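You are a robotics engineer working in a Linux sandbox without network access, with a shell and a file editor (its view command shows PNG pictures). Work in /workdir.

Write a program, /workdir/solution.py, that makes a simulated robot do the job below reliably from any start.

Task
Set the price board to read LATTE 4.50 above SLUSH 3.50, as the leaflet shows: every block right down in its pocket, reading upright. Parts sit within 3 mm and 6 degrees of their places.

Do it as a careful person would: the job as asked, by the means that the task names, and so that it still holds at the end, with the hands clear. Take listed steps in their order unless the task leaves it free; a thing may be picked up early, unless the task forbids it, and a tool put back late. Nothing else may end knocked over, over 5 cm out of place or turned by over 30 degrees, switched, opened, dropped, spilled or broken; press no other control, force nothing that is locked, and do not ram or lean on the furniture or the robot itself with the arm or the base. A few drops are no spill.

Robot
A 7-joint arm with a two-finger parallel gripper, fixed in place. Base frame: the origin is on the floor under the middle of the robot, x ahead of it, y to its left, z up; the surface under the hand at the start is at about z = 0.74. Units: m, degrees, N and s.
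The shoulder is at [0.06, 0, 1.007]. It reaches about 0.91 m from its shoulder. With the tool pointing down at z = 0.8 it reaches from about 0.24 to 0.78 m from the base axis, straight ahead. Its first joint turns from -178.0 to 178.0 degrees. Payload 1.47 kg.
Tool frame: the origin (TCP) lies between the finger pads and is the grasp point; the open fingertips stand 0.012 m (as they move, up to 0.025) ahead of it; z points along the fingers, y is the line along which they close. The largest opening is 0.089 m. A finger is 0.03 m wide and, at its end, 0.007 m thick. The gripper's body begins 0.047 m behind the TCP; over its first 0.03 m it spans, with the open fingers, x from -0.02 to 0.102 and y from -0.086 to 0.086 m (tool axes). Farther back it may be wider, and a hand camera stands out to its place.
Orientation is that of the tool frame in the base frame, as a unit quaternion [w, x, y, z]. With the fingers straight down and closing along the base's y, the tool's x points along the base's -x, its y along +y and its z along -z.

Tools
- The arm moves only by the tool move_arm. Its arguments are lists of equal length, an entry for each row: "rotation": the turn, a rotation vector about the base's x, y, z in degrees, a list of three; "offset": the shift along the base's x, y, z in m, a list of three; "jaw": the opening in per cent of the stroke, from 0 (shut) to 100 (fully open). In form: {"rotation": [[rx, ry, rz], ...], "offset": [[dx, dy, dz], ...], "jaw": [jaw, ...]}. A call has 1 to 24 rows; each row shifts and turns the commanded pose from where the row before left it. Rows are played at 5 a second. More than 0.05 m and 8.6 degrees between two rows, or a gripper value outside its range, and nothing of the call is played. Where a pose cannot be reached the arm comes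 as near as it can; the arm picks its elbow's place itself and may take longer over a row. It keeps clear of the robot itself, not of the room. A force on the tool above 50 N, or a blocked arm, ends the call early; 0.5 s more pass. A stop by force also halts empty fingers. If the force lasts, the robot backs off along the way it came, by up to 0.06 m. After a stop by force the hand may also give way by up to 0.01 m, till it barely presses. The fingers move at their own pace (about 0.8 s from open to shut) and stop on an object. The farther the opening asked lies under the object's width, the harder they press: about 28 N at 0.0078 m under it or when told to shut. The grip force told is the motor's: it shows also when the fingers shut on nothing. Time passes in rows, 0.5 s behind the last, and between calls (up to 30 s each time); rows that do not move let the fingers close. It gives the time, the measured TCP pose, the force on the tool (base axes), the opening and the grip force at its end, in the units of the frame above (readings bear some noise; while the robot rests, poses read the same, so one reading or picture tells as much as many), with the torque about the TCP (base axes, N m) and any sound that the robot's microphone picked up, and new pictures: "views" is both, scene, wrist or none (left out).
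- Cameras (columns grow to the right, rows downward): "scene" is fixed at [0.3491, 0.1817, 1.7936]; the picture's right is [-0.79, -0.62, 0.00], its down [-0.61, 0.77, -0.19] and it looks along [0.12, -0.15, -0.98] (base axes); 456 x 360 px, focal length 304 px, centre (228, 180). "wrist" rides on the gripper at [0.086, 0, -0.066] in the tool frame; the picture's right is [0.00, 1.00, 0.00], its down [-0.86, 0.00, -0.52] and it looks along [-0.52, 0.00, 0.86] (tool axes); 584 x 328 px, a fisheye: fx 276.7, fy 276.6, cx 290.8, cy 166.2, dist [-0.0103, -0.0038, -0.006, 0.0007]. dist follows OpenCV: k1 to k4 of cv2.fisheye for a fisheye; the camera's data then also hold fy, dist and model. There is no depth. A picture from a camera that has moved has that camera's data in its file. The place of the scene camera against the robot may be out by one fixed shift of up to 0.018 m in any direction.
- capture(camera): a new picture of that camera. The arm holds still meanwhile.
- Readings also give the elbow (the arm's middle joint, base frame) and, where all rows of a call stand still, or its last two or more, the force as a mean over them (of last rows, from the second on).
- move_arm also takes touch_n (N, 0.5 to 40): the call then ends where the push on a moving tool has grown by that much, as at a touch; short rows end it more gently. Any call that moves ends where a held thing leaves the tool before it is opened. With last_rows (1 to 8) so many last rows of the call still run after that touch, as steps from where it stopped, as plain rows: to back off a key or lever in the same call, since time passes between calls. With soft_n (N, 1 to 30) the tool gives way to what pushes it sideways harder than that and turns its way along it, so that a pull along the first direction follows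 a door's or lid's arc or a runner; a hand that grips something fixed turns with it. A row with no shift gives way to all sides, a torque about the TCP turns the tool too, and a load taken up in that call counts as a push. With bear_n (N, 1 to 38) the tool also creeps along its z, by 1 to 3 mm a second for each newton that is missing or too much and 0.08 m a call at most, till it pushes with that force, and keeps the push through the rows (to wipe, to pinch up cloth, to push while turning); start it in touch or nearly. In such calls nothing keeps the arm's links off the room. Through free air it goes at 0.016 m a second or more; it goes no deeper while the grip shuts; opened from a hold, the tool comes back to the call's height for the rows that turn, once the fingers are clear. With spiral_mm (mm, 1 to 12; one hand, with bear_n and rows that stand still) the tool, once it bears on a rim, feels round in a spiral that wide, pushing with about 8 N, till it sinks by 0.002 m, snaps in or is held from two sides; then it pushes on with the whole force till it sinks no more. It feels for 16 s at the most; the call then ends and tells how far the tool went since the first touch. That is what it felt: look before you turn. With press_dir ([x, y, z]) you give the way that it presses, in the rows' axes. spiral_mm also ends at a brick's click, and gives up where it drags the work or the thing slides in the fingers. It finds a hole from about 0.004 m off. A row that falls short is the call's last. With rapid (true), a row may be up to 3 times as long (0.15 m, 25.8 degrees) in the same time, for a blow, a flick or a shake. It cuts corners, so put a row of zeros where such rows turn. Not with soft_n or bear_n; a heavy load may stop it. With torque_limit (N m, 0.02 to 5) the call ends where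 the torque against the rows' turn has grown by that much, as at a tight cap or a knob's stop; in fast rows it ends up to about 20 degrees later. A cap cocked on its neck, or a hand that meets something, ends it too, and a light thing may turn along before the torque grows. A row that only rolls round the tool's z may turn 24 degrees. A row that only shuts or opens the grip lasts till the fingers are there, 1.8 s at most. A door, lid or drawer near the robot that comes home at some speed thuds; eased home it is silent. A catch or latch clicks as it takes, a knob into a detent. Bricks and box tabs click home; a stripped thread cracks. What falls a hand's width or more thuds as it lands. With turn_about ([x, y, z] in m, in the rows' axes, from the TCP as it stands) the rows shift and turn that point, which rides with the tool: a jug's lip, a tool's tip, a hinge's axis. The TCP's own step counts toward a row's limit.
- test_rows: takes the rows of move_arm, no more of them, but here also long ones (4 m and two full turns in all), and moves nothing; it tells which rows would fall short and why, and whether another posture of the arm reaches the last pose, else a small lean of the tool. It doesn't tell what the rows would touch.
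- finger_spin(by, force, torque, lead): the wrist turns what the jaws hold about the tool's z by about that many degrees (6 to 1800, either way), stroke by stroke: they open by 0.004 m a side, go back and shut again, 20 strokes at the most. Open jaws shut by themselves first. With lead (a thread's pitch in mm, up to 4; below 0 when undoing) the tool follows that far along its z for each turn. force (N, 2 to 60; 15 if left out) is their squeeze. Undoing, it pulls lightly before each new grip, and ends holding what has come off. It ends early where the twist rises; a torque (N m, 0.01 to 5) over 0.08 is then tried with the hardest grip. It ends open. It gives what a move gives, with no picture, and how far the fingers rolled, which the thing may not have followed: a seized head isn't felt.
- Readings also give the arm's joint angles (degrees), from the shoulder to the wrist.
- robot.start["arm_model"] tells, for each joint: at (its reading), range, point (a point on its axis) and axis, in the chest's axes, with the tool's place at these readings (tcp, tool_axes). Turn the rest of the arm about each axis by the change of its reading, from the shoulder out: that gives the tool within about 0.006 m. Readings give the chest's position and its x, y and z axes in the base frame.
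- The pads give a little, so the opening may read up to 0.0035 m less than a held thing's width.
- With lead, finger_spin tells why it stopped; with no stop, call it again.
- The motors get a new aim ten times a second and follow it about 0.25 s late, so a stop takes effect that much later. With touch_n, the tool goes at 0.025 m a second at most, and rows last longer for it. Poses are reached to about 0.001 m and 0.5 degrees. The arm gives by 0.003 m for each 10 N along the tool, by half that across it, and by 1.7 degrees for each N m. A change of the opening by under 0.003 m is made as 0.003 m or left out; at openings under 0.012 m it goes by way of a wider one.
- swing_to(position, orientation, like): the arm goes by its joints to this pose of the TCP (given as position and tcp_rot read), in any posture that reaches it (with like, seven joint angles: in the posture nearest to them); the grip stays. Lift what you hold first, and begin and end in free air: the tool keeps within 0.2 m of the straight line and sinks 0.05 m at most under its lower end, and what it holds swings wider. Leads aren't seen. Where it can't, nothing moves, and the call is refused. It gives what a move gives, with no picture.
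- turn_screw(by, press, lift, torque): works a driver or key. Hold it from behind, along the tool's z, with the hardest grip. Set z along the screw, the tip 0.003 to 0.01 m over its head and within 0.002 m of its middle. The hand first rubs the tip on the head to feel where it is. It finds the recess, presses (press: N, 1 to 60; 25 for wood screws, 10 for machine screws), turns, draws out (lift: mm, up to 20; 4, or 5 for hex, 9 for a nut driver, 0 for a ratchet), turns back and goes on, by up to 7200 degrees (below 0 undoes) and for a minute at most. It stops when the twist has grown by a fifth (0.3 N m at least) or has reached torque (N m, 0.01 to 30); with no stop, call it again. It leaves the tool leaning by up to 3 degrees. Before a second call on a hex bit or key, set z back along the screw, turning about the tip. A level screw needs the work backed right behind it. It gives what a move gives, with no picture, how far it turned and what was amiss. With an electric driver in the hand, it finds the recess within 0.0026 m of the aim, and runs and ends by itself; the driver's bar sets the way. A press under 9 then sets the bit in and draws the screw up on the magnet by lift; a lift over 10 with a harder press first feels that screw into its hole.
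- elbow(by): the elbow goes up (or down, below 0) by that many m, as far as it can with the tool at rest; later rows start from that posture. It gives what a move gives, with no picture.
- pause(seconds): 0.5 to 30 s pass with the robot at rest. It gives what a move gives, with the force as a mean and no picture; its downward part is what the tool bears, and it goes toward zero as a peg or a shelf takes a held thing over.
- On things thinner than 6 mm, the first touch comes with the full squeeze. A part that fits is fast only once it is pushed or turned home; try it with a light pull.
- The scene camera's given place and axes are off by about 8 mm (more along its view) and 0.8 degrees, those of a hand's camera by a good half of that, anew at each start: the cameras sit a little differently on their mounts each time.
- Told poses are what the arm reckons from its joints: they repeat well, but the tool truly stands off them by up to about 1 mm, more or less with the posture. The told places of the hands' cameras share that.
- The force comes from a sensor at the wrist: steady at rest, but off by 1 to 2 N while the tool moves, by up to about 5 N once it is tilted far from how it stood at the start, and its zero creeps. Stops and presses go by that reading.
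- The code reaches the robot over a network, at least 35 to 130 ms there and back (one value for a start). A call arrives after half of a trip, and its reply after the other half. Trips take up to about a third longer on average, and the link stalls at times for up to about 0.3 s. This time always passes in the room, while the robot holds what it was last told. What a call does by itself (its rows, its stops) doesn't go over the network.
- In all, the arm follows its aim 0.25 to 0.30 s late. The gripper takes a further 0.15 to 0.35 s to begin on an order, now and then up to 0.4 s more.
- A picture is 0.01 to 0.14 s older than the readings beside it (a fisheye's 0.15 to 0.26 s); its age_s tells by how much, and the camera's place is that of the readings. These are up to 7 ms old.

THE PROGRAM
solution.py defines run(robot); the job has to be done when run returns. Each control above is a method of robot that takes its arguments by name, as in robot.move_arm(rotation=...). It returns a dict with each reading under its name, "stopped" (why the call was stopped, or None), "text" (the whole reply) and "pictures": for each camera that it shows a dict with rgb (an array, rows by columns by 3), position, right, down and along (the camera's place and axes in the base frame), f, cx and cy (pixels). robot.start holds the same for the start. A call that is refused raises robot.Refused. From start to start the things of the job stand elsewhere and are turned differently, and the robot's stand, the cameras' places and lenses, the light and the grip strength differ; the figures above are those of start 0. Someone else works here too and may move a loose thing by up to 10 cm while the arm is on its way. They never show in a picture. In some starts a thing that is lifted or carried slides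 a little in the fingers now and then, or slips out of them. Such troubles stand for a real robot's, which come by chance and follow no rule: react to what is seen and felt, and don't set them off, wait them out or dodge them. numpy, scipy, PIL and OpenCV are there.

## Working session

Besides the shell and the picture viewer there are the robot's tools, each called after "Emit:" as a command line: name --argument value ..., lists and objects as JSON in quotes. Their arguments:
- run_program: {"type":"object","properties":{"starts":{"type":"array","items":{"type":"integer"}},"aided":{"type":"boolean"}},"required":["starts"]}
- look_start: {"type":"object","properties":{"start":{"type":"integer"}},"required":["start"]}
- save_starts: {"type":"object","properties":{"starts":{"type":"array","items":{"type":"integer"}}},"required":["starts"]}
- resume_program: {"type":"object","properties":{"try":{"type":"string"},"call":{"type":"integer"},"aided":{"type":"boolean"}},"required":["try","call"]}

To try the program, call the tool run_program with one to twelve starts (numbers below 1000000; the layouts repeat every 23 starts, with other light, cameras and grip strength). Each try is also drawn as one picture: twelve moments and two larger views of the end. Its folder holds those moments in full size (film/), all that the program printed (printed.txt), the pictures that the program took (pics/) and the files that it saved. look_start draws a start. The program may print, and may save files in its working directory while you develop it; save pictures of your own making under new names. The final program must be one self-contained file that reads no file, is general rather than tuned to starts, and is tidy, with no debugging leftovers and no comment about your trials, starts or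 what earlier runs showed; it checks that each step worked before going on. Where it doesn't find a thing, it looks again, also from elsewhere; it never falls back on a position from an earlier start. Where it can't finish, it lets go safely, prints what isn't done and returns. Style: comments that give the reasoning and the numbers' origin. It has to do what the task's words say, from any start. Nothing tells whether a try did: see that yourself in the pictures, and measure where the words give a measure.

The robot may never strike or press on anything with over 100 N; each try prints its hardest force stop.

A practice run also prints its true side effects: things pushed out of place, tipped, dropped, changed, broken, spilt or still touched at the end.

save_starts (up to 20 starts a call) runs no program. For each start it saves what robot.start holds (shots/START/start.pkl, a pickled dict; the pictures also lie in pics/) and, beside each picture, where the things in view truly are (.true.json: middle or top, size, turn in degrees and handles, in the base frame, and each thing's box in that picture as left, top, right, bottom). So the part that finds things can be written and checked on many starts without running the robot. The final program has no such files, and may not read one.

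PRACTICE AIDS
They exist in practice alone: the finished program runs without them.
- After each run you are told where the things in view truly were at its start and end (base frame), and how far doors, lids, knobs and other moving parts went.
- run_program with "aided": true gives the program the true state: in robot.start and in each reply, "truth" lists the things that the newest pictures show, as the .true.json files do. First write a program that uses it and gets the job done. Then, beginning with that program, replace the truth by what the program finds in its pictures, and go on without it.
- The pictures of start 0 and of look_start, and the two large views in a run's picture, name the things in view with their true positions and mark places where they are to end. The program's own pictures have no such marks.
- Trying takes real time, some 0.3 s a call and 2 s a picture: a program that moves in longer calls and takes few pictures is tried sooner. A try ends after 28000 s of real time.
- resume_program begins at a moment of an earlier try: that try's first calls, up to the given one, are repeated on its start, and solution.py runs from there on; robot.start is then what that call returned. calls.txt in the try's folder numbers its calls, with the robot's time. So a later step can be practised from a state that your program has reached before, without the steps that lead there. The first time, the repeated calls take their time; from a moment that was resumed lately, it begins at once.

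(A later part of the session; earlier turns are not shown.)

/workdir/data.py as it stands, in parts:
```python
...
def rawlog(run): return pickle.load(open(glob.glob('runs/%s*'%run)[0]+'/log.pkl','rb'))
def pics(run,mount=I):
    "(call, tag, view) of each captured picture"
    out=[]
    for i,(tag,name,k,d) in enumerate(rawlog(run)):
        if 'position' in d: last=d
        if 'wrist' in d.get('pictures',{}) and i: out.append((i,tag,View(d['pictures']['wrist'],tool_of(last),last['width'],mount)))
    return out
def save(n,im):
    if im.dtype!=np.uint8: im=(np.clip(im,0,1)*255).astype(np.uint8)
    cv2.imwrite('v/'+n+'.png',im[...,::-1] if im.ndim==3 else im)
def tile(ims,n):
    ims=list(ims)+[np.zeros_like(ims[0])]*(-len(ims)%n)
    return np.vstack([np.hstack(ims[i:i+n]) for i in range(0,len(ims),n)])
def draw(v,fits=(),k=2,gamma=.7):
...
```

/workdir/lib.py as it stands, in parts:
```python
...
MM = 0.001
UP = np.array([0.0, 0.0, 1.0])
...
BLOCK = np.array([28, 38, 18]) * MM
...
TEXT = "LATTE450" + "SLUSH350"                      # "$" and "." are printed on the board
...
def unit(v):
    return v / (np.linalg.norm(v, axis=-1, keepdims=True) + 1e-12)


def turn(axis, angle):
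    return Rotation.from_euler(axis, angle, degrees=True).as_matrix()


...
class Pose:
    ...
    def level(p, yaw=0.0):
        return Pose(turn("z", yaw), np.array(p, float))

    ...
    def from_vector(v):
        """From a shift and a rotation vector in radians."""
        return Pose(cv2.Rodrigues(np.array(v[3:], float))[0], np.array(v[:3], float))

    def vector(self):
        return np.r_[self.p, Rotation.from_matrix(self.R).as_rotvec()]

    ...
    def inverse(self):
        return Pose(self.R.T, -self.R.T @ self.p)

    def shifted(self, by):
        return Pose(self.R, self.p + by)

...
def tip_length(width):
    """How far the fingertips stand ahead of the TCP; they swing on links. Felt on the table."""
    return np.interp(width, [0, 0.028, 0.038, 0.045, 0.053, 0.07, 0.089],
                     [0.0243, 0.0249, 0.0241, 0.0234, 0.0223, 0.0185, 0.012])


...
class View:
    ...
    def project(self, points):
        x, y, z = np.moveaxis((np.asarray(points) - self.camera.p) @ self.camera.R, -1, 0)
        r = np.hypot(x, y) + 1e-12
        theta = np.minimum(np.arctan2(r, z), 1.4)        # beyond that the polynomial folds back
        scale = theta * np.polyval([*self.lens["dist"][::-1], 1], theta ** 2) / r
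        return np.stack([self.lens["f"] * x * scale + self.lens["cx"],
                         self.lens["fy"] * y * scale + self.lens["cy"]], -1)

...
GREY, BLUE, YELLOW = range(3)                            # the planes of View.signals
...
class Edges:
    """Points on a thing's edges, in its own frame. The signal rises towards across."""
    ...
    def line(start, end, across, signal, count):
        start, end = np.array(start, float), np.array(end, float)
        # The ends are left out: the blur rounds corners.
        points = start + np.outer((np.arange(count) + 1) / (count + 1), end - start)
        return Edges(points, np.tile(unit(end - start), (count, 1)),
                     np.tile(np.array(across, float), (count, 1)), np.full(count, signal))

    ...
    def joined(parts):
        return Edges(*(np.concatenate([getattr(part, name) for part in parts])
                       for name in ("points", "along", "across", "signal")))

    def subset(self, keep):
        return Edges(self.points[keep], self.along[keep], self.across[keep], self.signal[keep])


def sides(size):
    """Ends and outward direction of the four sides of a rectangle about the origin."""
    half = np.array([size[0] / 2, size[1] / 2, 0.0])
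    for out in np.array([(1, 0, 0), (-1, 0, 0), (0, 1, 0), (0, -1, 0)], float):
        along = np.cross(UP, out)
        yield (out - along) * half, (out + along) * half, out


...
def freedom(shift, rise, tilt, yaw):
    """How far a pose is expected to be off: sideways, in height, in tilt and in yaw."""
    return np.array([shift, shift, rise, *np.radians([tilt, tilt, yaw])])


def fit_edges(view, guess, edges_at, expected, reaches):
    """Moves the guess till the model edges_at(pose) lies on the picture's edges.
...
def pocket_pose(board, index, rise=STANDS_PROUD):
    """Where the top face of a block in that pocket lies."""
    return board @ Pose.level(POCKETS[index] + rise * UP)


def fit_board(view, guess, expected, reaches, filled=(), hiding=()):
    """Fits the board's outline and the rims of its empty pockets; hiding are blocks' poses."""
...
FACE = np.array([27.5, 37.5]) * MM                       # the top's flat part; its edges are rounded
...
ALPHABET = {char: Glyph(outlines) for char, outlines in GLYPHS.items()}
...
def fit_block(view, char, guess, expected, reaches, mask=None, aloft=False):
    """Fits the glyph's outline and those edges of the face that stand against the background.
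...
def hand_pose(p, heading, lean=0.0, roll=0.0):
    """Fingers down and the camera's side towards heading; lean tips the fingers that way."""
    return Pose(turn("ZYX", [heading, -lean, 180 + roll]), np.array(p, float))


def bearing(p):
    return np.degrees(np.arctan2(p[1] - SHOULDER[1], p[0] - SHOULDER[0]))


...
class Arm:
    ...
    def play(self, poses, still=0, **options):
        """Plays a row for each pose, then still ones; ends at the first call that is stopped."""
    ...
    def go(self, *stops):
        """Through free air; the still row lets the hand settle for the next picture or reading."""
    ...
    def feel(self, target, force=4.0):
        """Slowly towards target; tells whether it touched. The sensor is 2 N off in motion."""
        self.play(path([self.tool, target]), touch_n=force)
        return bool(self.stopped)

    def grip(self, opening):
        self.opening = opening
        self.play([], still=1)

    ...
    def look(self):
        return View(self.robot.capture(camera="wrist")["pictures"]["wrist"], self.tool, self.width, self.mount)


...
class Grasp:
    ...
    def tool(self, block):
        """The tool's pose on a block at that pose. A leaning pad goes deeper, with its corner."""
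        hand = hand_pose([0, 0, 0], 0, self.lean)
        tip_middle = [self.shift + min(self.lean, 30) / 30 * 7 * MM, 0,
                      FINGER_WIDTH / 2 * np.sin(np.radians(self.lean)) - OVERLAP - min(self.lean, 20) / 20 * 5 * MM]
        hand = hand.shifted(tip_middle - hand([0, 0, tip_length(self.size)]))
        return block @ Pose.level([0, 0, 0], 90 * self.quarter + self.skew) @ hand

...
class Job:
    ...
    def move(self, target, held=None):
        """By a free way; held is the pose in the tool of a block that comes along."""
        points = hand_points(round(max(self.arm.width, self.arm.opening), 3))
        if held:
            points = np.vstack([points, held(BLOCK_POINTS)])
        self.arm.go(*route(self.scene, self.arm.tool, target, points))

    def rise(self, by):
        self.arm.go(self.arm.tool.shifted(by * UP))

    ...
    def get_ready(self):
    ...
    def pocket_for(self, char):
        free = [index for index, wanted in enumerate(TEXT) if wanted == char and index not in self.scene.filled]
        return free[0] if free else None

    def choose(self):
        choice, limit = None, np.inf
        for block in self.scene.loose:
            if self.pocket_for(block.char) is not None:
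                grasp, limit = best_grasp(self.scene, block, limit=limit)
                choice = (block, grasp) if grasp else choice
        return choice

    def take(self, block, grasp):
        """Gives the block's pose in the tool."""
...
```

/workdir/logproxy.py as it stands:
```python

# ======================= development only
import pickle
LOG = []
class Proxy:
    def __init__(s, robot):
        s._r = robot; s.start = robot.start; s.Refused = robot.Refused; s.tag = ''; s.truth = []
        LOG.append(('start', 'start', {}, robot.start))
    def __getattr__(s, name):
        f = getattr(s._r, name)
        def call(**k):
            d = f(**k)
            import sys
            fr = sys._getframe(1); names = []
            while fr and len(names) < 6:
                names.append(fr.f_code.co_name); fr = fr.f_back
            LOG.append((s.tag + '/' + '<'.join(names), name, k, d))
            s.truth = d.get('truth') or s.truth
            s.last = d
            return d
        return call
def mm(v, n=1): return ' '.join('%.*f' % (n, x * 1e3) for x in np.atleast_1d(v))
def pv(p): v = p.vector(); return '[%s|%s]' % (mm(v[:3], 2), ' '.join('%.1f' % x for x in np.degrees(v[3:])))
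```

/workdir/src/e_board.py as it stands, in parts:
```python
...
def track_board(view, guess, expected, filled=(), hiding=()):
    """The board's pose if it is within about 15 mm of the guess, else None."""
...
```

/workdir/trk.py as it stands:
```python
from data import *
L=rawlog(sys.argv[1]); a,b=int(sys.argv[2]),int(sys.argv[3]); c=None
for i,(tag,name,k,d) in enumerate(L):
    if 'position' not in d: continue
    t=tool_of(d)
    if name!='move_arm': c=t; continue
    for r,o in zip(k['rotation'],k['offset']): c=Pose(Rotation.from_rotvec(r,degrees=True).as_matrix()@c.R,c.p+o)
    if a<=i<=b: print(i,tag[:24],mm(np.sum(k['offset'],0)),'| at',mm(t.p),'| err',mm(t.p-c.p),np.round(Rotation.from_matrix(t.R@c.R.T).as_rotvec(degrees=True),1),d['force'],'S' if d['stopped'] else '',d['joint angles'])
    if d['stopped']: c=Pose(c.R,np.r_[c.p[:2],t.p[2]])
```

Emit:
run_program --starts '[0]' --aided true

```text
start 0: the program crashed; ended at 71 s after 48 calls; force stops 0; side effects: price block is still touched; picture: runs/010_start0/film.png
truly, at the start (base frame, m): price board middle [0.597, 0.089, 0.751], turned -90.0 degrees; letter block middle [0.747, 0.346, 0.749], turned -116.0 degrees; letter block middle [0.525, -0.15, 0.749], turned -114.0 degrees; letter block middle [0.728, -0.229, 0.749], turned 143.0 degrees; letter block middle [0.612, -0.257, 0.749], turned -86.0 degrees; letter block middle [0.64, 0.356, 0.749], turned -72.0 degrees; number block middle [0.595, -0.173, 0.749], turned -86.0 degrees; number block middle [0.752, 0.162, 0.749], turned 151.0 degrees; number block middle [0.715, 0.414, 0.749], turned 141.0 degrees; letter block middle [0.396, -0.145, 0.749], turned -46.0 degrees; letter block middle [0.646, 0.426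, 0.749], turned -93.0 degrees; letter block middle [0.748, -0.078, 0.749], turned -11.0 degrees; letter block middle [0.475, 0.366, 0.749], turned -84.0 degrees; letter block middle [0.665, -0.162, 0.749], turned -138.0 degrees; number block middle [0.754, 0.226, 0.749], turned 140.0 degrees; number block middle [0.467, 0.221, 0.749], turned 32.0 degrees
truly, at the end (base frame, m): price board middle [0.597, 0.089, 0.751], turned -90.0 degrees; letter block middle [0.747, 0.346, 0.749], turned -116.0 degrees; letter block middle [0.525, -0.15, 0.749], turned -114.0 degrees; letter block middle [0.728, -0.229, 0.749], turned 143.0 degrees; letter block middle [0.612, -0.257, 0.749], turned -86.0 degrees; letter block middle [0.64, 0.356, 0.749], turned -72.0 degrees; number block middle [0.595, -0.173, 0.749], turned -86.0 degrees; number block middle [0.752, 0.162, 0.749], turned 151.0 degrees; number block middle [0.715, 0.414, 0.749], turned 141.0 degrees; letter block middle [0.396, -0.145, 0.749], turned -46.0 degrees; letter block middle [0.646, 0.426, 0.749], turned -93.0 degrees; letter block middle [0.748, -0.078, 0.749], turned -11.0 degrees; letter block middle [0.475, 0.366, 0.749], turned -84.0 degrees; letter block middle [0.665, -0.162, 0.749], turned -138.0 degrees; number block middle [0.754, 0.226, 0.749], turned 140.0 degrees; number block middle [0.64, -0.035, 0.764], turned -90.0 degrees
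ready 27 [5.14 -3.65 -3.93|0.2 -0.0 0.4] [0.9 1.5 1.1 1.5 1.8] 739.7 16 003455AEHLLSSTTU [828.00 28.00 739.70|0.0 0.0 -89.0]
5 6 (0, 0, 0) {'bear_n': 18} call 33
  held [-0.08 -0.41 0.36|0.1 -0.3 -0.0] 0.89 board [-0.34 0.68 0.30|0.0 0.0 0.0] 0.99
  held [0.04 -0.28 0.45|0.1 -1.1 -0.1] 0.98 board [-0.40 -0.53 -0.48|-0.0 0.1 -0.0] 0.98
   near [0.62 -0.62 11.67|0.1 -0.7 -0.2] [ 0.   0.  -0.1]  t None
   near2 [-0.68 1.08 9.37|0.1 0.1 0.2] [ 0.1 -0.1  0. ]  t 55.5
   feel [-0.17 0.58 5.27|0.1 0.1 0.2] [0.6 0.1 0.2] stopped in row 1: the force on the tool changed by as much as was asked; the commanded pose now lies on the row's line, as far along as the tool got t 56.7
   bear [-0.46 1.26 0.37|0.0 -0.3 0.2] [-8.5  1.7 18.2]  t 58.5
   seen [-1.26 0.41 -0.36|-0.0 -0.3 0.2] slid [-0.70 -0.21 -0.38|-0.1 -0.0 0.0] boardmoved [0.10 0.64 0.34|-0.0 -0.0 -0.1]
   open [-0.56 0.52 0.37|-0.1 -0.3 0.2] [-0.1 -0.1  0.1]  t 60.6
   touch 0.5 -0.5 0.9 [-0.2  0.   0.5] stopped in row 1: the force on the tool changed by as much as was asked; the commanded pose now lies
   press 5.1 -0.3 0.8 [-5.3  0.2 27. ] 
Traceback (most recent call last):
  File "solution.py", line 1083, in run
    arm.go(hp(.01)); arm.feel(hp(-.003)); s2('touch')
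    ~~~~~~^^^^^^^^^
  File "solution.py", line 746, in go
    raise Trouble("a pose is out of reach")
<run_path>.Trouble: a pose is out of reach
```

```bash
cd /workdir && python trk.py 010 34 50 | cut -c1-170; tail -16 runs/010_start0/calls.txt | cut -c1-200
```

```text
34 6/play<go<run<<module><_ 1.1 -0.1 -32.5 | at 638.2 -35.2 798.5 | err -2.6 0.7 0.7 [-0.3 -0.1 -0.4] [0.0, 0.0, -0.1]  [-0.4, 32.7, -3.6, 101.0, 2.8, 46.5, 85.0]
36 6/play<go<run<<module><_ 0.6 0.4 -2.7 | at 639.9 -34.1 796.2 | err -1.6 1.3 1.1 [-0.2 -0.2 -0.3] [0.1, -0.1, 0.0]  [-1.0, 33.1, -3.1, 100.6, 3.6, 46.4, 83.9]
37 6/play<feel<run<<module> -1.1 -0.6 -6.4 | at 639.4 -34.6 792.1 | err -1.0 1.5 3.4 [-0.1 -0.3 -0.1] [0.6, 0.1, 0.2] S [-1.0, 33.5, -3.1, 100.8, 3.7, 45.8, 83.8]
38 6/play<run<<module><_run 0.0 0.0 0.0 | at 640.1 -34.2 787.2 | err -0.3 1.9 -4.9 [-0.5 -0.2 -0.1] [-8.5, 1.7, 18.2]  [-0.7, 34.3, -3.3, 100.4, 3.5, 45.6, 84.2]
40 6/play<grip<run<<module> 0.0 0.0 0.0 | at 639.4 -34.1 787.2 | err -1.0 2.0 -4.9 [-0.5 -0.  -0.1] [-0.1, -0.1, 0.1]  [-0.6, 34.2, -3.4, 100.5, 3.5, 45.7, 84.1]
41 6/play<go<rise<run<<modu 0.0 0.0 25.0 | at 638.4 -34.9 802.0 | err -2.0 1.2 -15.1 [-0.5 -0.  -0.1] [-0.1, 0.1, -0.2]  [-0.6, 32.5, -3.5, 100.5, 3.4, 47.4, 84.1]
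42 6/play<go<rise<run<<modu 1.0 0.8 10.2 | at 640.1 -33.5 812.0 | err -1.3 1.8 -15.3 [-0.5 -0.  -0.1] [-0.1, -0.1, 0.0]  [-0.4, 31.8, -3.6, 99.9, 3.4, 48.8, 84.3]
43 6/play<grip<run<<module> 0.0 0.0 0.0 | at 640.1 -33.5 812.0 | err -1.3 1.8 -15.3 [-0.5 -0.  -0.1] [-0.2, 0.0, 0.0]  [-0.4, 31.8, -3.6, 99.9, 3.4, 48.8, 84.3]
44 6/play<go<run<<module><_ -1.6 -1.2 -4.9 | at 638.2 -34.9 807.2 | err -1.6 1.6 -15.2 [-0.4 -0.  -0.1] [0.0, 0.1, 0.0]  [-0.2, 31.8, -3.8, 100.9, 3.1, 47.4, 84.5]
45 6/play<feel<run<<module> 0.3 0.2 -13.1 | at 639.0 -35.2 798.0 | err -1.2 1.1 -11.2 [-0.2 -0.  -0.1] [-0.2, 0.0, 0.5] S [-0.2, 32.8, -3.8, 100.9, 3.2, 46.4, 84.4]
46 6/play<run<<module><_run 0.0 0.0 0.0 | at 643.6 -35.0 797.9 | err 3.4 1.3 -0.1 [-0.4 -0.7 -0.3] [-5.3, 0.2, 27.0]  [0.1, 33.3, -4.1, 100.3, 3.2, 45.7, 84.7]
47 6/play<go<run<<module><_ -5.1 0.3 9.2 | at 639.3 -35.1 797.7 | err 4.2 0.8 -9.5 [-0.4 -1.2 -0.3] [5.4, -0.9, 9.7]  [0.3, 32.6, -4.2, 101.3, 3.2, 45.7, 84.6]
48 6/play<go<run<<module><_ -0.8 0.4 9.4 | at 632.9 -34.4 797.8 | err -1.5 1.1 -18.7 [-0.2 -0.2 -0.3] [0.1, 0.0, 1.1]  [0.3, 32.4, -4.2, 101.3, 3.2, 47.5, 84.6]
33 53.4 s capture
34 54.4 s move_arm
35 54.5 s capture
36 55.5 s move_arm
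37 56.7 s move_arm
38 58.5 s move_arm
39 58.6 s capture
40 60.6 s move_arm
41 61.6 s move_arm
42 62.6 s move_arm
43 64.0 s move_arm
44 65.0 s move_arm
45 66.3 s move_arm
46 69.0 s move_arm
47 70.0 s move_arm
48 71.0 s move_arm
```

```bash
cd /workdir && cat > exp1.py <<'E'
def run(robot):
    robot = Proxy(robot); job = Job(robot); arm, scene = job.arm, job.scene
    try:
        job.get_ready()
        print('ready', len(LOG), pv(arm.mount), np.round(job.misfits, 1), mm(scene.table), len(scene.loose), ''.join(sorted(b.char for b in scene.loose)), scene.leaflet and pv(scene.leaflet))
        SP = dict(bear_n=18, spiral_mm=3)
        EXP = [((0,0,0), 'push'), ((0,0,0), SP), ((1.5,0,0), SP), ((0,1.5,0), SP), ((0,-1.8,0), SP), ((-1.5,-1.5,0), SP),
               ((1.5,0,0), 'push'), ((0,1.5,0), 'push'), ((0,0,0), None)]
        def push(force, depth=0.035):
            inward = -turn('z', bearing(arm.tool.p))[:, 0]
            arm.feel(arm.tool.shifted(depth * (0.4 * inward - UP)), force)
        for off, opt in EXP:
            block, grasp = job.choose()
            if not grasp.sets: break
            index = job.pocket_for(block.char); char = block.char
            robot.tag = '%d' % index
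            held = job.take(block, grasp); h0 = held
            job.move(pocket_pose(scene.board, index, 0.055) @ held.inverse(), held)
            print(char, index, off, opt, 'call', len(LOG))
            for gap in (0.004, None):
                view = arm.look()
                f = fit_block(view, char, arm.tool @ h0, freedom(2*MM, 2*MM, .3, .5), (5, 3, 2, 2), aloft=True)
                held = arm.tool.inverse() @ f.pose
                b = fit_board(view, scene.board, freedom(2*MM, .7*MM, .15, .5), (6, 4, 2, 2), scene.filled, [f.pose])
                print('  held', pv(h0.inverse() @ held), '%.2f' % f.share, 'board', pv(pocket_pose(scene.board, index).inverse() @ pocket_pose(b.pose, index)), '%.2f' % b.share)
                scene.board = b.pose
                goal = lambda rise: pocket_pose(scene.board, index, rise) @ Pose.level([off[0]*MM, off[1]*MM, 0], off[2]) @ held.inverse()
                if gap: arm.go(goal(BLOCK[2] + gap))
            def st(tag): print('  ', tag, pv(pocket_pose(scene.board, index).inverse() @ arm.tool @ held), arm.force, 'S' if arm.stopped else '', robot.last.get('t'))
            arm.feel(goal(BLOCK[2] - 0.006)); st('feel')
            if opt == 'push': push(18); st('push')
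            elif opt: arm.play([], still=2, **opt); st('bear'); print('    ', robot.last['text'].split('1.0]]')[-1].strip()[:400])
            view = arm.look()
            f = fit_block(view, char, arm.tool @ held, freedom(2*MM, 3*MM, 1, 1), (6, 3, 2, 2))
            b = fit_board(view, scene.board, freedom(2*MM, .7*MM, .15, .5), (6, 4, 2, 2), scene.filled, [f.pose])
            print('   seen', pv(pocket_pose(b.pose, index).inverse() @ f.pose), 'slid', pv((arm.tool @ held).inverse() @ f.pose), 'boardmoved', pv(pocket_pose(scene.board, index).inverse() @ pocket_pose(b.pose, index)))
            arm.grip(0.048)
            job.rise(0.03); arm.grip(0.012)
            seat = pocket_pose(scene.board, index)
            hp = lambda h: hand_pose(seat.p + (tip_length(.012) + h) * UP, arm.tool.yaw)
            def s2(tag): print('  ', tag, mm(arm.tool.p - hp(0).p), arm.force, 'S' if arm.stopped else '')
            arm.go(hp(.01)); arm.feel(hp(-.003)); s2('touch')
            push(34); s2('press')
            arm.go(hp(.035)); arm.grip(.053)
            view = arm.look()
            f = fit_block(view, char, seat, freedom(2*MM, 3*MM, 1, 1), (6, 3, 2, 2))
            b = fit_board(view, scene.board, freedom(2*MM, .7*MM, .15, .5), (6, 4, 2, 2), scene.filled, [f.pose])
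            print('   end', pv(pocket_pose(b.pose, index).inverse() @ f.pose), '%.2f' % f.share, 'boardmoved', pv(seat.inverse() @ pocket_pose(b.pose, index)))
            scene.board = b.pose; scene.filled.add(index)
    finally:
        pickle.dump(LOG, open('log.pkl', 'wb'))
E
cat lib.py logproxy.py exp1.py > solution.py && python -c "import solution"
```

```text
(no output)
```

Emit:
run_program --starts '[0]' --aided true

```text
start 0: the program ran to its end; ended at 346 s after 221 calls; force stops 0; side effects: none; picture: runs/011_start0/film.png
truly, at the start (base frame, m): price board middle [0.597, 0.089, 0.751], turned -90.0 degrees; letter block middle [0.747, 0.346, 0.749], turned -116.0 degrees; letter block middle [0.525, -0.15, 0.749], turned -114.0 degrees; letter block middle [0.728, -0.229, 0.749], turned 143.0 degrees; letter block middle [0.612, -0.257, 0.749], turned -86.0 degrees; letter block middle [0.64, 0.356, 0.749], turned -72.0 degrees; number block middle [0.595, -0.173, 0.749], turned -86.0 degrees; number block middle [0.752, 0.162, 0.749], turned 151.0 degrees; number block middle [0.715, 0.414, 0.749], turned 141.0 degrees; letter block middle [0.396, -0.145, 0.749], turned -46.0 degrees; letter block middle [0.646, 0.426, 0.749], turned -93.0 degrees; letter block middle [0.748, -0.078, 0.749], turned -11.0 degrees; letter block middle [0.475, 0.366, 0.749], turned -84.0 degrees; letter block middle [0.665, -0.162, 0.749], turned -138.0 degrees; number block middle [0.754, 0.226, 0.749], turned 140.0 degrees; number block middle [0.467, 0.221, 0.749], turned 32.0 degrees
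truly, at the end (base frame, m): price board middle [0.592, 0.085, 0.751], turned -91.0 degrees; letter block middle [0.747, 0.346, 0.749], turned -116.0 degrees; letter block middle [0.636, 0.208, 0.764], turned -91.0 degrees; letter block middle [0.728, -0.229, 0.749], turned 143.0 degrees; letter block middle [0.612, -0.257, 0.749], turned -86.0 degrees; letter block middle [0.634, 0.085, 0.764], turned -91.0 degrees; number block middle [0.595, -0.173, 0.749], turned -86.0 degrees; number block middle [0.564, -0.041, 0.77], turned -90.0 degrees; number block middle [0.715, 0.414, 0.749], turned 141.0 degrees; letter block middle [0.568, 0.25, 0.764], turned -92.0 degrees; letter block middle [0.646, 0.426, 0.749], turned -93.0 degrees; letter block middle [0.567, 0.168, 0.764], turned -91.0 degrees; letter block middle [0.566, 0.127, 0.764], turned -91.0 degrees; letter block middle [0.566, 0.086, 0.764], turned 89.0 degrees; number block middle [0.754, 0.226, 0.749], turned 140.0 degrees; number block middle [0.632, -0.039, 0.764], turned -91.0 degrees
moved [3.86 -6.00 0.16|-0.0 0.0 -1.0]
U 10 (-1.5, -1.5, 0) {'bear_n': 18, 'spiral_mm': 3} call 142
  held [0.29 0.06 0.60|0.0 0.1 -0.1] 0.84 board [-0.18 -0.93 -0.29|-0.2 -0.1 0.1] 1.00
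  held [0.53 -0.23 0.39|0.0 -0.2 0.0] 0.94 board [0.14 0.07 -0.09|0.1 0.0 -0.1] 0.99
   feel [-0.84 -0.16 4.58|0.2 0.2 -0.1] [ 1.7 -1.  -2.1] S 231.8
   bear [-0.29 -1.44 -0.61|-0.1 -0.3 -0.1] [2.2 3.4 7.5]  249.0
     
   seen [-1.07 -0.50 -0.16|0.2 -0.8 -0.0] slid [-0.54 0.00 0.79|0.3 -0.4 0.2] boardmoved [0.24 -0.93 0.33|-0.1 -0.0 0.1]
   touch 1.1 -0.6 0.7 [-0.2  0.   0.7] S
   press 0.6 -0.7 0.2 [ 0.  -0.5  0.4] S
   end [0.01 -0.18 0.87|0.4 -1.2 -0.1] 1.00 boardmoved [0.36 -0.95 0.11|-0.1 -0.0 0.1]
5 14 (1.5, 0, 0) push call 166
  held [-0.08 -0.13 -0.38|0.0 -0.2 -0.2] 0.90 board [0.21 0.73 -0.22|-0.0 0.0 0.1] 0.98
  held [-0.29 0.07 -0.55|-0.0 -0.2 -0.2] 0.87 board [-0.12 0.02 0.21|-0.0 0.0 -0.1] 0.99
   feel [0.84 0.02 6.50|0.2 -0.2 -0.2] [0.  0.3 0.6] S 284.6
   push [-0.22 -0.53 2.40|0.4 -0.3 -0.0] [-0.2  1.8 -2.5] S 286.2
   seen [-2.23 -0.07 4.10|-0.4 -5.8 0.2] slid [-2.18 -0.25 1.80|-0.8 -5.6 0.1] boardmoved [-0.18 -0.72 0.09|-0.0 -0.0 -0.1]
   touch 0.7 -0.5 7.2 [0.  0.2 0.7] S
   press -0.1 -0.2 7.4 [-0.5  0.4  3.3] S
   end [0.89 0.07 4.72|0.1 -3.8 0.7] 0.89 boardmoved [-0.16 -0.95 -0.09|0.0 -0.0 -0.1]
E 4 (0, 1.5, 0) push call 187
  held [0.08 -0.08 -0.72|0.0 -0.3 0.0] 0.98 board [-0.56 -0.45 -0.14|0.0 -0.0 0.0] 1.00
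  held [0.20 -0.02 -1.02|0.0 -0.3 -0.1] 1.00 board [0.62 0.32 0.76|0.0 0.0 -0.1] 0.99
   feel [-0.53 0.92 5.25|-0.2 -0.1 -0.3] [-0.4  0.2  0.9] S 309.8
   push [-0.65 -0.60 -2.45|0.8 0.2 -0.1] [ 2.2  1.3 -2.3] S 311.7
   seen [-1.44 0.09 -0.66|0.1 -0.8 -0.4] slid [-0.97 0.29 1.63|-0.7 -0.9 -0.2] boardmoved [-0.18 -0.42 -0.16|0.0 0.1 0.0]
   touch 0.6 -0.5 0.2 [-0.1  0.1  1. ] S
   press -1.1 -0.1 -0.3 [-1.3  0.8  3.1] S
   end [-0.64 -0.00 -0.11|0.1 -1.3 0.0] 1.00 boardmoved [-0.06 -0.13 -0.32|0.0 -0.0 0.1]
S 11 (0, 0, 0) None call 208
  held [-0.12 0.04 0.52|0.0 -0.2 0.1] 0.86 board [-0.32 -0.50 -0.93|-0.1 -0.1 -0.0] 0.96
  held [-0.33 0.02 0.44|0.0 -0.1 0.1] 0.86 board [0.17 -0.10 0.29|0.0 0.1 0.0] 0.98
   feel [-0.69 0.98 6.18|0.1 0.0 0.1] [-0.1  0.3  0.2] S 335.1
   seen [-0.93 0.65 5.63|0.4 -1.2 0.4] slid [-0.11 -0.18 -0.07|0.3 -1.2 0.3] boardmoved [0.13 0.16 0.48|0.0 0.0 0.0]
   touch 1.0 0.7 5.8 [0.  0.1 0.3] S
   press -1.7 -0.3 0.2 [-0.4 -0.2  1.2] S
   end [-0.52 0.08 0.42|0.1 -2.1 0.1] 1.00 boardmoved [-0.01 0.27 0.12|-0.0 -0.0 0.0]
```

```bash
cd /workdir; head -48 runs/011_start0/printed.txt | cut -c1-200; python -c "
from data import *
L=rawlog('011')
for i,(t,n,k,d) in enumerate(L):
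    if 'spiral_mm' in k: print(i,[l for l in d['text'].split('\n') if 'spiral' in l or 'felt' in l or 'touch' in l],[x for x in d.keys()][-5:])
"
```

```text
ready 27 [4.79 -3.66 -4.06|0.2 -0.0 0.3] [1.2 2.3 1.1 1.6 1.5] 739.7 16 003455AEHLLSSTTU [828.00 28.00 739.70|0.0 0.0 -88.0]
5 6 (0, 0, 0) push call 33
  held [0.01 -0.43 0.50|0.1 -0.1 0.1] 0.89 board [-0.19 0.27 0.27|0.0 0.1 0.1] 0.99
  held [-0.40 -0.19 0.94|0.1 -0.3 0.2] 0.87 board [-0.35 0.08 0.24|0.0 0.1 -0.1] 0.98
   feel [-0.50 0.02 5.30|0.0 -0.1 0.4] [ 0.   0.2 -1.4] S 54.1
   push [-0.69 -0.69 -0.20|0.8 -0.1 0.4] [0.6 1.1 0.1] S 56.0
   seen [-1.11 -0.23 -0.26|0.1 -0.1 0.2] slid [-0.12 0.41 -0.14|-0.8 -0.0 -0.3] boardmoved [0.30 -0.05 -0.08|-0.1 -0.0 -0.1]
   touch 0.6 -0.0 0.2 [-0.4  0.1  0.5] S
   press -0.8 0.3 -0.2 [-2.2 -0.2  3.9] S
   end [-0.74 0.01 -0.04|0.4 -1.6 0.2] 1.00 boardmoved [0.44 -0.69 -0.27|-0.0 -0.1 -0.1]
S 8 (0, 0, 0) {'bear_n': 18, 'spiral_mm': 3} call 54
  held [0.58 -0.05 1.07|-0.0 -0.3 -0.0] 0.86 board [-0.51 -1.28 0.17|-0.1 -0.0 0.1] 1.00
  held [0.42 -0.08 1.10|0.0 -0.3 0.1] 0.86 board [0.39 0.18 -0.72|0.0 -0.1 -0.0] 0.99
   feel [-0.42 0.57 5.33|0.0 0.2 0.1] [ 1.5  1.  -1.3] S 79.4
   bear [-0.34 -1.23 0.63|0.4 0.3 -0.3] [ 3.1 -0.4  9. ]  96.6
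     
   seen [-1.32 -0.28 -0.08|0.5 -0.8 -0.2] slid [-0.15 -0.06 -0.43|0.0 -1.1 0.2] boardmoved [0.82 -1.01 0.29|0.0 -0.0 0.1]
   touch 0.4 -0.1 0.9 [0.1 0.2 0.4] S
   press -1.1 0.1 0.3 [-2.6 -0.3  4.4] S
   end [-0.59 -0.13 0.37|-0.0 -2.2 -0.4] 1.00 boardmoved [0.64 -0.87 0.24|-0.0 0.0 0.1]
A 1 (1.5, 0, 0) {'bear_n': 18, 'spiral_mm': 3} call 76
  held [-1.59 0.13 -1.12|0.0 0.1 -0.1] 1.00 board [-1.31 -0.29 -0.05|0.1 0.1 0.1] 1.00
  held [-1.12 0.31 -0.71|-0.0 -0.0 -0.2] 1.00 board [1.21 0.57 0.74|0.0 -0.0 -0.1] 0.98
   feel [0.94 -0.09 5.40|0.0 -0.2 -0.2] [0.  0.3 0.3] S 121.9
   bear [-1.95 0.30 -1.80|0.0 -0.2 -0.0] [ 0.8  0.2 -0.1] S 127.0
     stopped in row 2: it sank and bears again, or is held from two sides; the commanded pose is now the measured one
   seen [-1.34 0.34 -0.88|0.3 -0.9 -0.2] slid [0.34 -0.12 0.59|0.2 -0.7 -0.2] boardmoved [-0.27 -0.16 -0.33|-0.0 0.0 -0.1]
   touch -0.3 -0.2 -0.1 [-0.2  0.2  0.8] S
   press -0.7 -0.1 -0.7 [-1.3 -0.5  2.6] S
   end [-0.44 0.37 -0.49|0.3 -0.3 0.0] 1.00 boardmoved [-0.31 -0.27 -0.54|-0.0 -0.0 -0.0]
H 12 (0, 1.5, 0) {'bear_n': 18, 'spiral_mm': 3} call 97
  held [-0.84 -0.45 -0.96|0.0 -0.1 -0.1] 0.93 board [0.49 0.98 0.45|-0.2 0.1 -0.1] 0.97
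  held [-0.75 -0.27 -0.52|-0.0 -0.2 -0.0] 1.00 board [0.07 -0.29 0.02|0.1 0.0 0.0] 0.98
   feel [-0.64 0.84 6.00|-0.1 -0.1 0.1] [-0.3  0.3  0.1] S 153.7
   bear [-0.95 -0.08 -0.30|0.2 -0.1 -0.4] [0.2 0.5 0. ] S 157.3
     stopped in row 2: it sank and bears again, or is held from two sides; the commanded pose is now the measured one
   seen [-1.38 -0.38 -0.58|0.4 -0.3 -0.4] slid [-0.20 -0.50 -0.45|0.2 -0.2 0.1] boardmoved [0.22 -0.20 -0.17|0.0 0.0 0.0]
   touch 0.3 0.0 0.3 [0.1 0.3 0.5] S
   press -0.5 -0.3 0.2 [-1.   0.3  2.4] S
   end [-0.35 0.24 0.15|0.5 -1.2 -0.6] 0.93 boardmoved [-0.06 -0.37 -0.33|-0.0 -0.1 0.0]
0 7 (0, -1.8, 0) {'bear_n': 18, 'spiral_mm': 3} call 120
  held [-0.95 -0.45 -0.39|-0.1 0.2 -0.2] 0.98 board [0.39 0.43 0.06|0.2 -0.0 -0.0] 0.99
  held [-0.90 -0.36 0.16|-0.0 -0.1 -0.2] 1.00 board [-0.65 -0.21 -0.14|0.0 0.1 -0.2] 0.97
   feel [-0.25 -0.82 4.86|0.1 0.0 0.4] [ 2.   0.5 -1.6] S 189.0
   bear [3.28 -6.40 -0.51|-1.1 0.4 -1.3] [-4.6  4.7  9.6]  206.4
     
   seen [0.35 -0.04 0.15|-0.8 -0.4 -0.2] slid [0.58 0.17 1.22|0.4 -0.8 0.2] boardmoved [3.53 -6.18 0.55|0.1 -0.0 -0.9]
   touch 0.9 -0.0 0.8 [ 0.2 -0.1  0.4] S
58 ['the tool went since the first touch: [-0.002, -0.0003, -0.0045]'] ['the tool went since the first touch', 'chest position', 'chest axes', 'truth', 'pictures']
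80 ['the tool went since the first touch: [0.0, 0.0029, -0.0072]'] ['chest position', 'chest axes', 'stopped in row 2', 'truth', 'pictures']
101 ['the tool went since the first touch: [-0.0012, 0.0002, -0.0062]'] ['chest position', 'chest axes', 'stopped in row 2', 'truth', 'pictures']
124 ['the tool went since the first touch: [-0.0058, -0.0035, -0.005]'] ['the tool went since the first touch', 'chest position', 'chest axes', 'truth', 'pictures']
146 ['the tool went since the first touch: [-0.0011, -0.0005, -0.0043]'] ['the tool went since the first touch', 'chest position', 'chest axes', 'truth', 'pictures']
```

```bash
cd /workdir && cat > t8.py <<'E'
from data import *
m=Pose.from_vector([.00479,-.00366,-.00406,*np.radians([.2,0,.3])])
P=pics('011',m)
print([(i,t[:14],round(v.tool.p[2],3),round(v.tool.yaw)) for i,t,v in P[11:]])
B=Pose.level([.597,.089,.7617],-90)
def zoom(v,c,fits,k=6,r=(75,60)):
    u=np.round(v.project(c)).astype(int); im=draw(v,fits,k=k,gamma=.8)
    im=np.pad(im,((600,600),(600,600),(0,0)))
    return im[600+(u[1]-r[1])*k:600+(u[1]+r[1])*k,600+(u[0]-r[0])*k:600+(u[0]+r[0])*k]
ims=[]
for i,t,v in P:
    if t.startswith('1/') and 'take' not in t:
        idx=1; ch='A'
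        z=v.tool.p[2]
        if len(ims)<3: g=Pose.level(v.tool.p-[0,0,.0146],-90)
        else: g=pocket_pose(B,idx)
        f=fit_block(v,ch,g,freedom(2*MM,2*MM,1,.5),(6,4,3,2,2),aloft=len(ims)<2)
        b=fit_board(v,B,freedom(2*MM,.7*MM,.15,.5),(6,4,2,2),{6,8},[f.pose])
        print(i,pv(v.tool.inverse()@f.pose),pv(pocket_pose(b.pose,idx).inverse()@f.pose))
        ims.append(zoom(v,f.pose.p-[0,0,.012],[f,b]))
save('a',tile(ims,2))
E
python t8.py
```

```text
[(28, '6/look<take<ru', np.float64(0.817), 31), (33, '6/look<run<<mo', np.float64(0.833), -90), (35, '6/look<run<<mo', np.float64(0.797), -90), (38, '6/look<run<<mo', np.float64(0.787), -90), (47, '6/look<run<<mo', np.float64(0.832), -90), (49, '8/look<take<ru', np.float64(0.817), -47), (54, '8/look<run<<mo', np.float64(0.832), -90), (56, '8/look<run<<mo', np.float64(0.797), -90), (59, '8/look<run<<mo', np.float64(0.787), -90), (69, '8/look<run<<mo', np.float64(0.832), -91), (71, '1/look<take<ru', np.float64(0.817), -114), (76, '1/look<run<<mo', np.float64(0.832), -90), (78, '1/look<run<<mo', np.float64(0.8), -90), (81, '1/look<run<<mo', np.float64(0.788), -90), (90, '1/look<run<<mo', np.float64(0.832), -90), (92, '12/look<take<r', np.float64(0.816), 42), (97, '12/look<run<<m', np.float64(0.832), -90), (99, '12/look<run<<m', np.float64(0.799), -90), (102, '12/look<run<<m', np.float64(0.789), -90), (111, '12/look<run<<m', np.float64(0.832), -90), (114, '7/look<take<ru', np.float64(0.816), 112), (120, '7/look<run<<mo', np.float64(0.831), -90), (122, '7/look<run<<mo', np.float64(0.798), -90), (125, '7/look<run<<mo', np.float64(0.787), -91), (135, '7/look<run<<mo', np.float64(0.832), -92), (137, '10/look<take<r', np.float64(0.817), -11), (142, '10/look<run<<m', np.float64(0.832), -91), (144, '10/look<run<<m', np.float64(0.799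), -91), (147, '10/look<run<<m', np.float64(0.787), -91), (157, '10/look<run<<m', np.float64(0.832), -91), (160, '14/look<take<r', np.float64(0.816), 151), (166, '14/look<run<<m', np.float64(0.831), -91), (168, '14/look<run<<m', np.float64(0.798), -91), (171, '14/look<run<<m', np.float64(0.79), -91), (180, '14/look<run<<m', np.float64(0.831), -91), (182, '4/look<take<ru', np.float64(0.817), -72), (187, '4/look<run<<mo', np.float64(0.831), -91), (189, '4/look<run<<mo', np.float64(0.799), -91), (192, '4/look<run<<mo', np.float64(0.787), -91), (201, '4/look<run<<mo', np.float64(0.832), -91), (203, '11/look<take<r', np.float64(0.817), -84), (208, '11/look<run<<m', np.float64(0.832), -91), (210, '11/look<run<<m', np.float64(0.797), -91), (212, '11/look<run<<m', np.float64(0.793), -91), (221, '11/look<run<<m', np.float64(0.832), -91)]
76 [-1.17 -0.08 16.38|180.0 0.3 0.5] [-0.25 0.15 42.46|-0.1 0.3 -0.2]
78 [-0.77 -0.28 16.02|179.7 0.3 -0.0] [0.84 0.31 10.40|-0.0 -0.3 -0.1]
81 [-0.15 -0.15 15.17|179.9 0.4 -1.1] [-1.06 0.33 -0.61|0.1 -1.0 0.0]
90 [-1.34 -0.29 60.12|-179.5 -0.3 -0.2] [-0.56 0.38 -0.65|0.2 -0.3 0.0]
```

View /workdir/v/a.png

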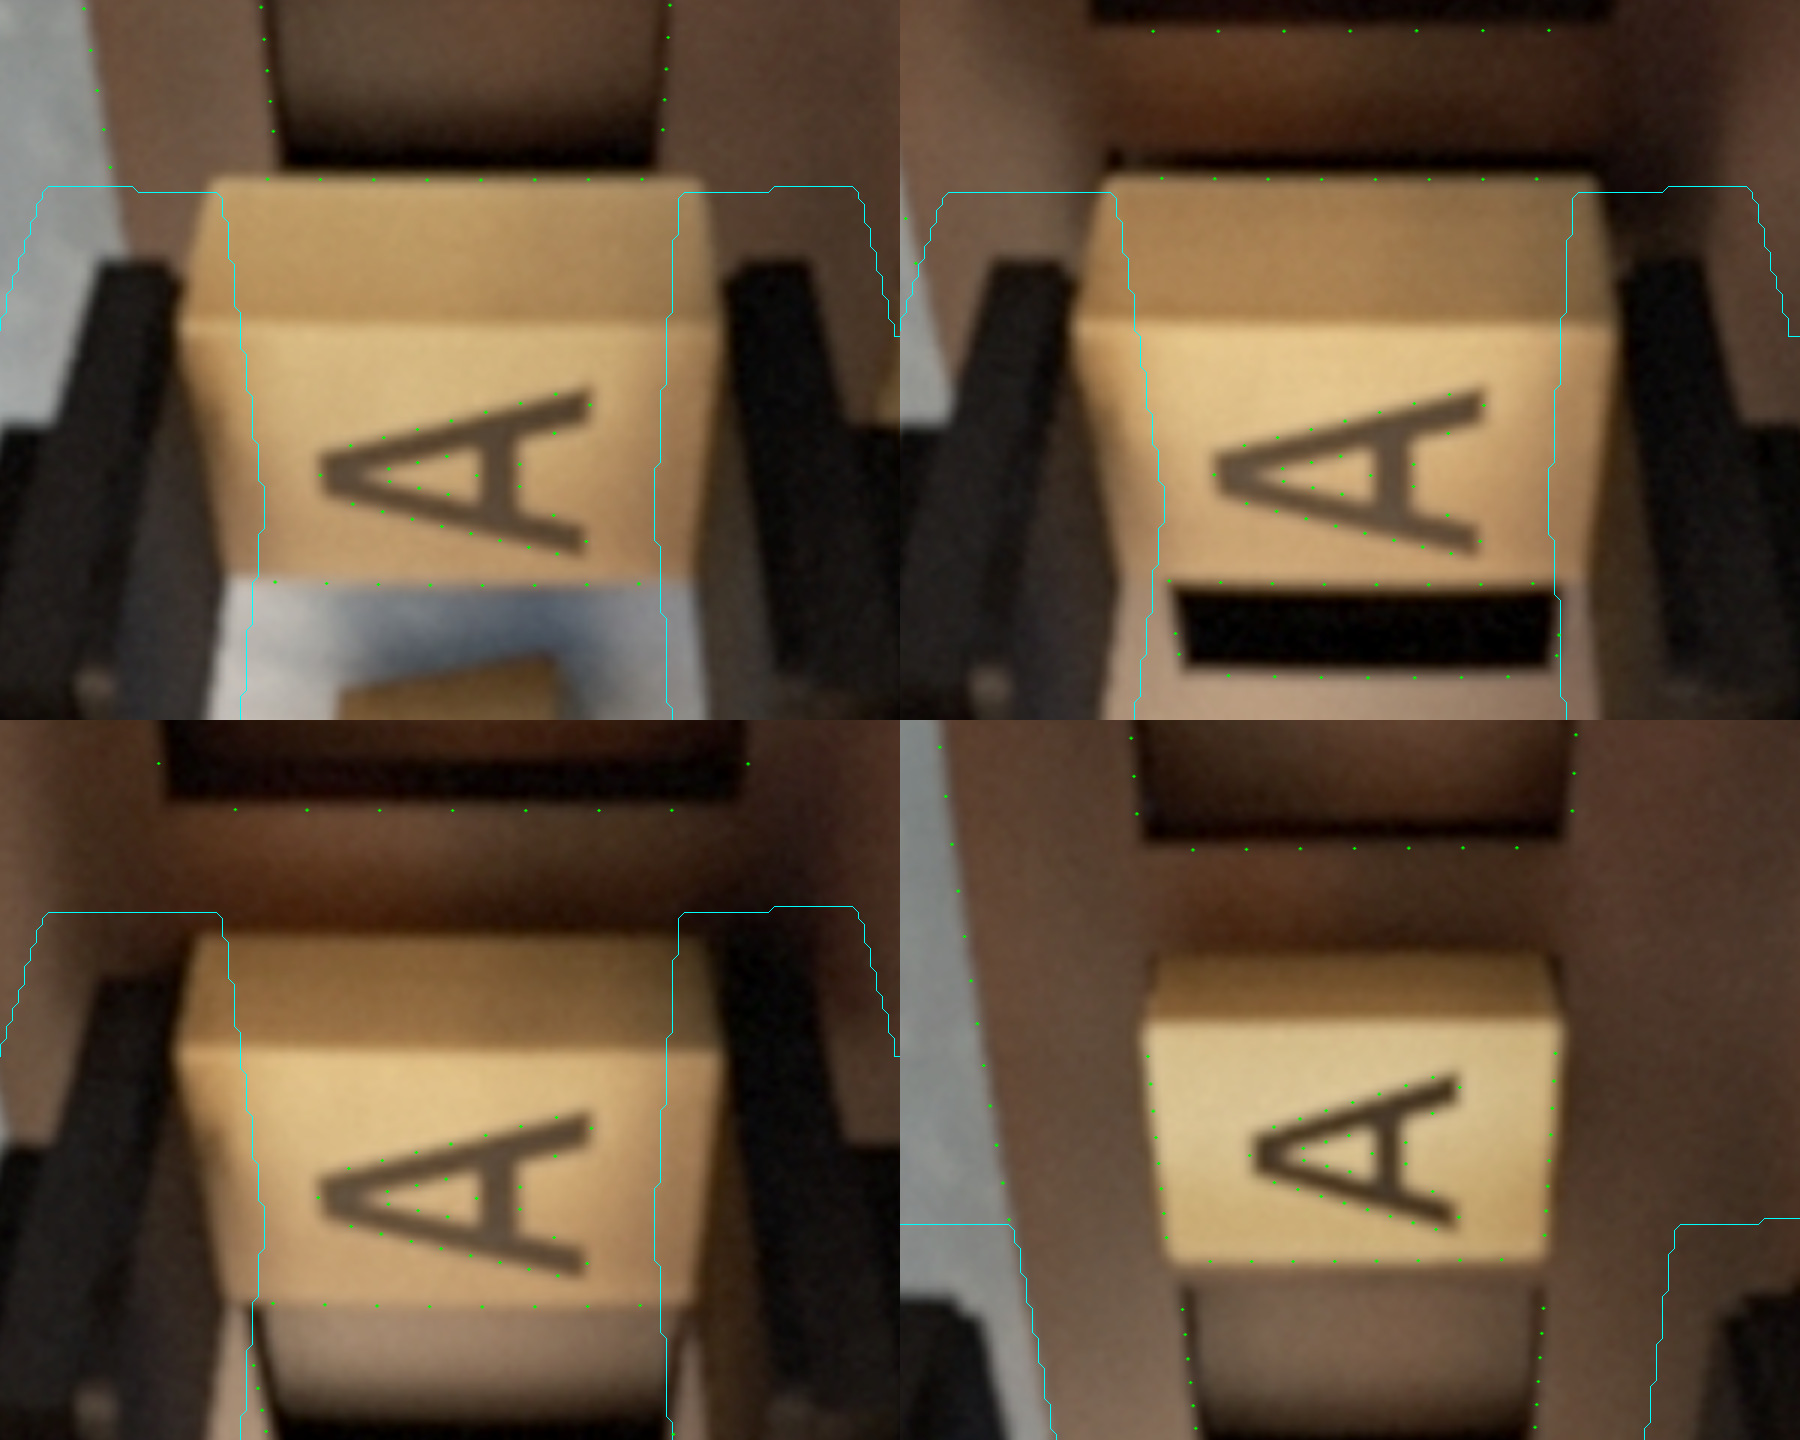

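```bash
cd /workdir && cat > t9.py <<'E'
from data import *
m=Pose.from_vector([.00479,-.00366,-.00406,*np.radians([.2,0,.3])])
P=pics('011',m)
def fit2(view,char,guess,expected,reaches,aloft,face,sig,crease,glyph=True):
    rim = Edges.joined([Edges.line(a, b, -out, YELLOW, 12) for a, b, out in sides(face)])
    rim.signal[abs(rim.across[:,1])>.5]=sig
    foot = Edges(rim.points - BLOCK[2] * UP, rim.along, np.tile(UP, (len(rim.points), 1)), rim.signal)
    cr = Edges(rim.points,rim.along,rim.across,rim.signal*0)
    def edges_at(pose):
        facing = (unit(rim.points - pose.inverse()(view.camera.p)) * rim.across).sum(1)
        return Edges.joined([ALPHABET[char].edges]*glyph+[rim.subset(facing < 0), foot.subset((facing > 0.2) & aloft),cr.subset((facing>.2)&crease)])
    return fit_edges(view, guess, edges_at, expected, reaches)
B=Pose.level([.597,.089,.7617],-90); filled=set(); G={}
for i,t,v in P[11:]:
    if 'take' not in t: G.setdefault(int(t.split('/')[0]),[]).append(v)
D=[]
for idx,vs in G.items():
    ch=TEXT[idx]; bs=[]
    for k,v in enumerate(vs):
        g=Pose.level(v.tool.p-[0,0,.0146],v.tool.yaw) if k<3 else pocket_pose(B,idx)
        B=track_board(v,B,freedom(2*MM,.7*MM,.15,.5),filled,[g]); bs.append((v,g,B))
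    filled.add(idx); D.append((idx,ch,bs))
for name,face,sig,crease,glyph in (('Y27.5',FACE,YELLOW,False,True),('Y28',BLOCK,YELLOW,False,True),('Y28c',BLOCK,YELLOW,True,True),('G28c',BLOCK,GREY,True,True),('Y28c-noglyph',BLOCK,YELLOW,True,False)):
    print(name); R=[]
    for idx,ch,bs in D:
        if idx==14: continue
        fs=[]
        for k,(v,g,B) in enumerate(bs):
            g=fit_block(v,ch,g,freedom(2*MM,2*MM,.3,.5),(8,6,4,2),aloft=k<2).pose
            fs.append(fit2(v,ch,g,freedom(2*MM,2*MM,1,.5),(3,2,2),k<2,face,sig,crease,glyph))
        h=[v.tool.inverse()@f.pose for (v,g,B),f in zip(bs,fs)]
        rel=[pocket_pose(B,idx).inverse()@f.pose for (v,g,B),f in zip(bs,fs)]
        r=np.r_[(h[0].inverse()@h[1]).p[[0,2]]*1e3,np.degrees((Pose(turn('x',180),np.zeros(3))@h[0]).vector()[4]),rel[2].p*1e3,np.degrees(rel[2].vector()[4]),rel[3].p*1e3,np.degrees(rel[3].vector()[4])]
        if idx!=11: R.append(r)
        if name=='Y28c': print('  ',ch,np.round(r,2))
    print('  mean',np.round(np.mean(R,0),2),'\n  sd  ',np.round(np.std(R,0),2))
E
python t9.py
```

```text
Y27.5
  mean [ 0.    0.18 -0.49 -1.84 -0.07 -1.07 -0.18 -0.28  0.03  0.15 -1.53] 
  sd   [0.27 0.43 0.7  0.58 0.23 0.63 0.47 0.35 0.19 0.53 0.81]
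Y28
  mean [-0.01  0.18 -0.54 -2.47 -0.03 -1.64 -0.03 -0.7   0.04 -0.44 -1.39] 
  sd   [0.29 0.43 0.77 0.66 0.23 0.72 0.49 0.35 0.2  0.57 0.79]
Y28c
   5 [-0.66 -0.6  -1.01 -2.74 -0.09 -1.97  4.2  -0.07  0.02  0.5  -0.21]
   S [-0.58 -0.38 -2.01 -2.05 -0.31 -0.78 -0.69  0.33 -0.18  0.9  -0.6 ]
   A [ 0.39  0.39  1.86 -2.66  0.26 -2.19  1.17 -0.96  0.38 -1.24 -0.08]
   H [-0.23  0.15  1.47 -1.54  0.05 -0.96  1.59 -0.22  0.27  0.21 -0.5 ]
   0 [ 0.33  0.77  1.34 -0.96  0.09 -1.16  2.    0.03 -0.06 -0.63 -0.39]
   U [-0.65 -1.39  2.2  -1.75 -0.4  -0.91  1.1   0.44 -0.18  1.22 -0.33]
   E [ 0.17 -0.13  2.43 -1.04  0.07 -0.83  1.59 -0.3   0.01 -0.03 -0.25]
   S [-0.18 -0.1  -2.31 -1.74  0.63  4.86 -0.86  0.3   0.05  0.83 -0.7 ]
  mean [-0.18 -0.17  0.9  -1.82 -0.05 -1.26  1.57 -0.11  0.04  0.14 -0.34] 
  sd   [0.43 0.66 1.58 0.66 0.22 0.53 1.34 0.43 0.2  0.79 0.17]
G28c
  mean [ 0.12  0.11 -0.   -4.01  0.04 -3.31  1.19 -1.72  0.08 -2.07  0.47] 
  sd   [0.44 0.36 1.62 0.81 0.22 0.51 1.02 0.42 0.21 0.3  0.5 ]
Y28c-noglyph
  mean [-0.04  0.2   1.98 -3.47  0.05 -3.44  1.33 -1.03  0.1  -1.62 -0.22] 
  sd   [0.36 0.29 0.16 0.37 0.21 0.27 0.24 0.22 0.19 0.19 0.15]
```

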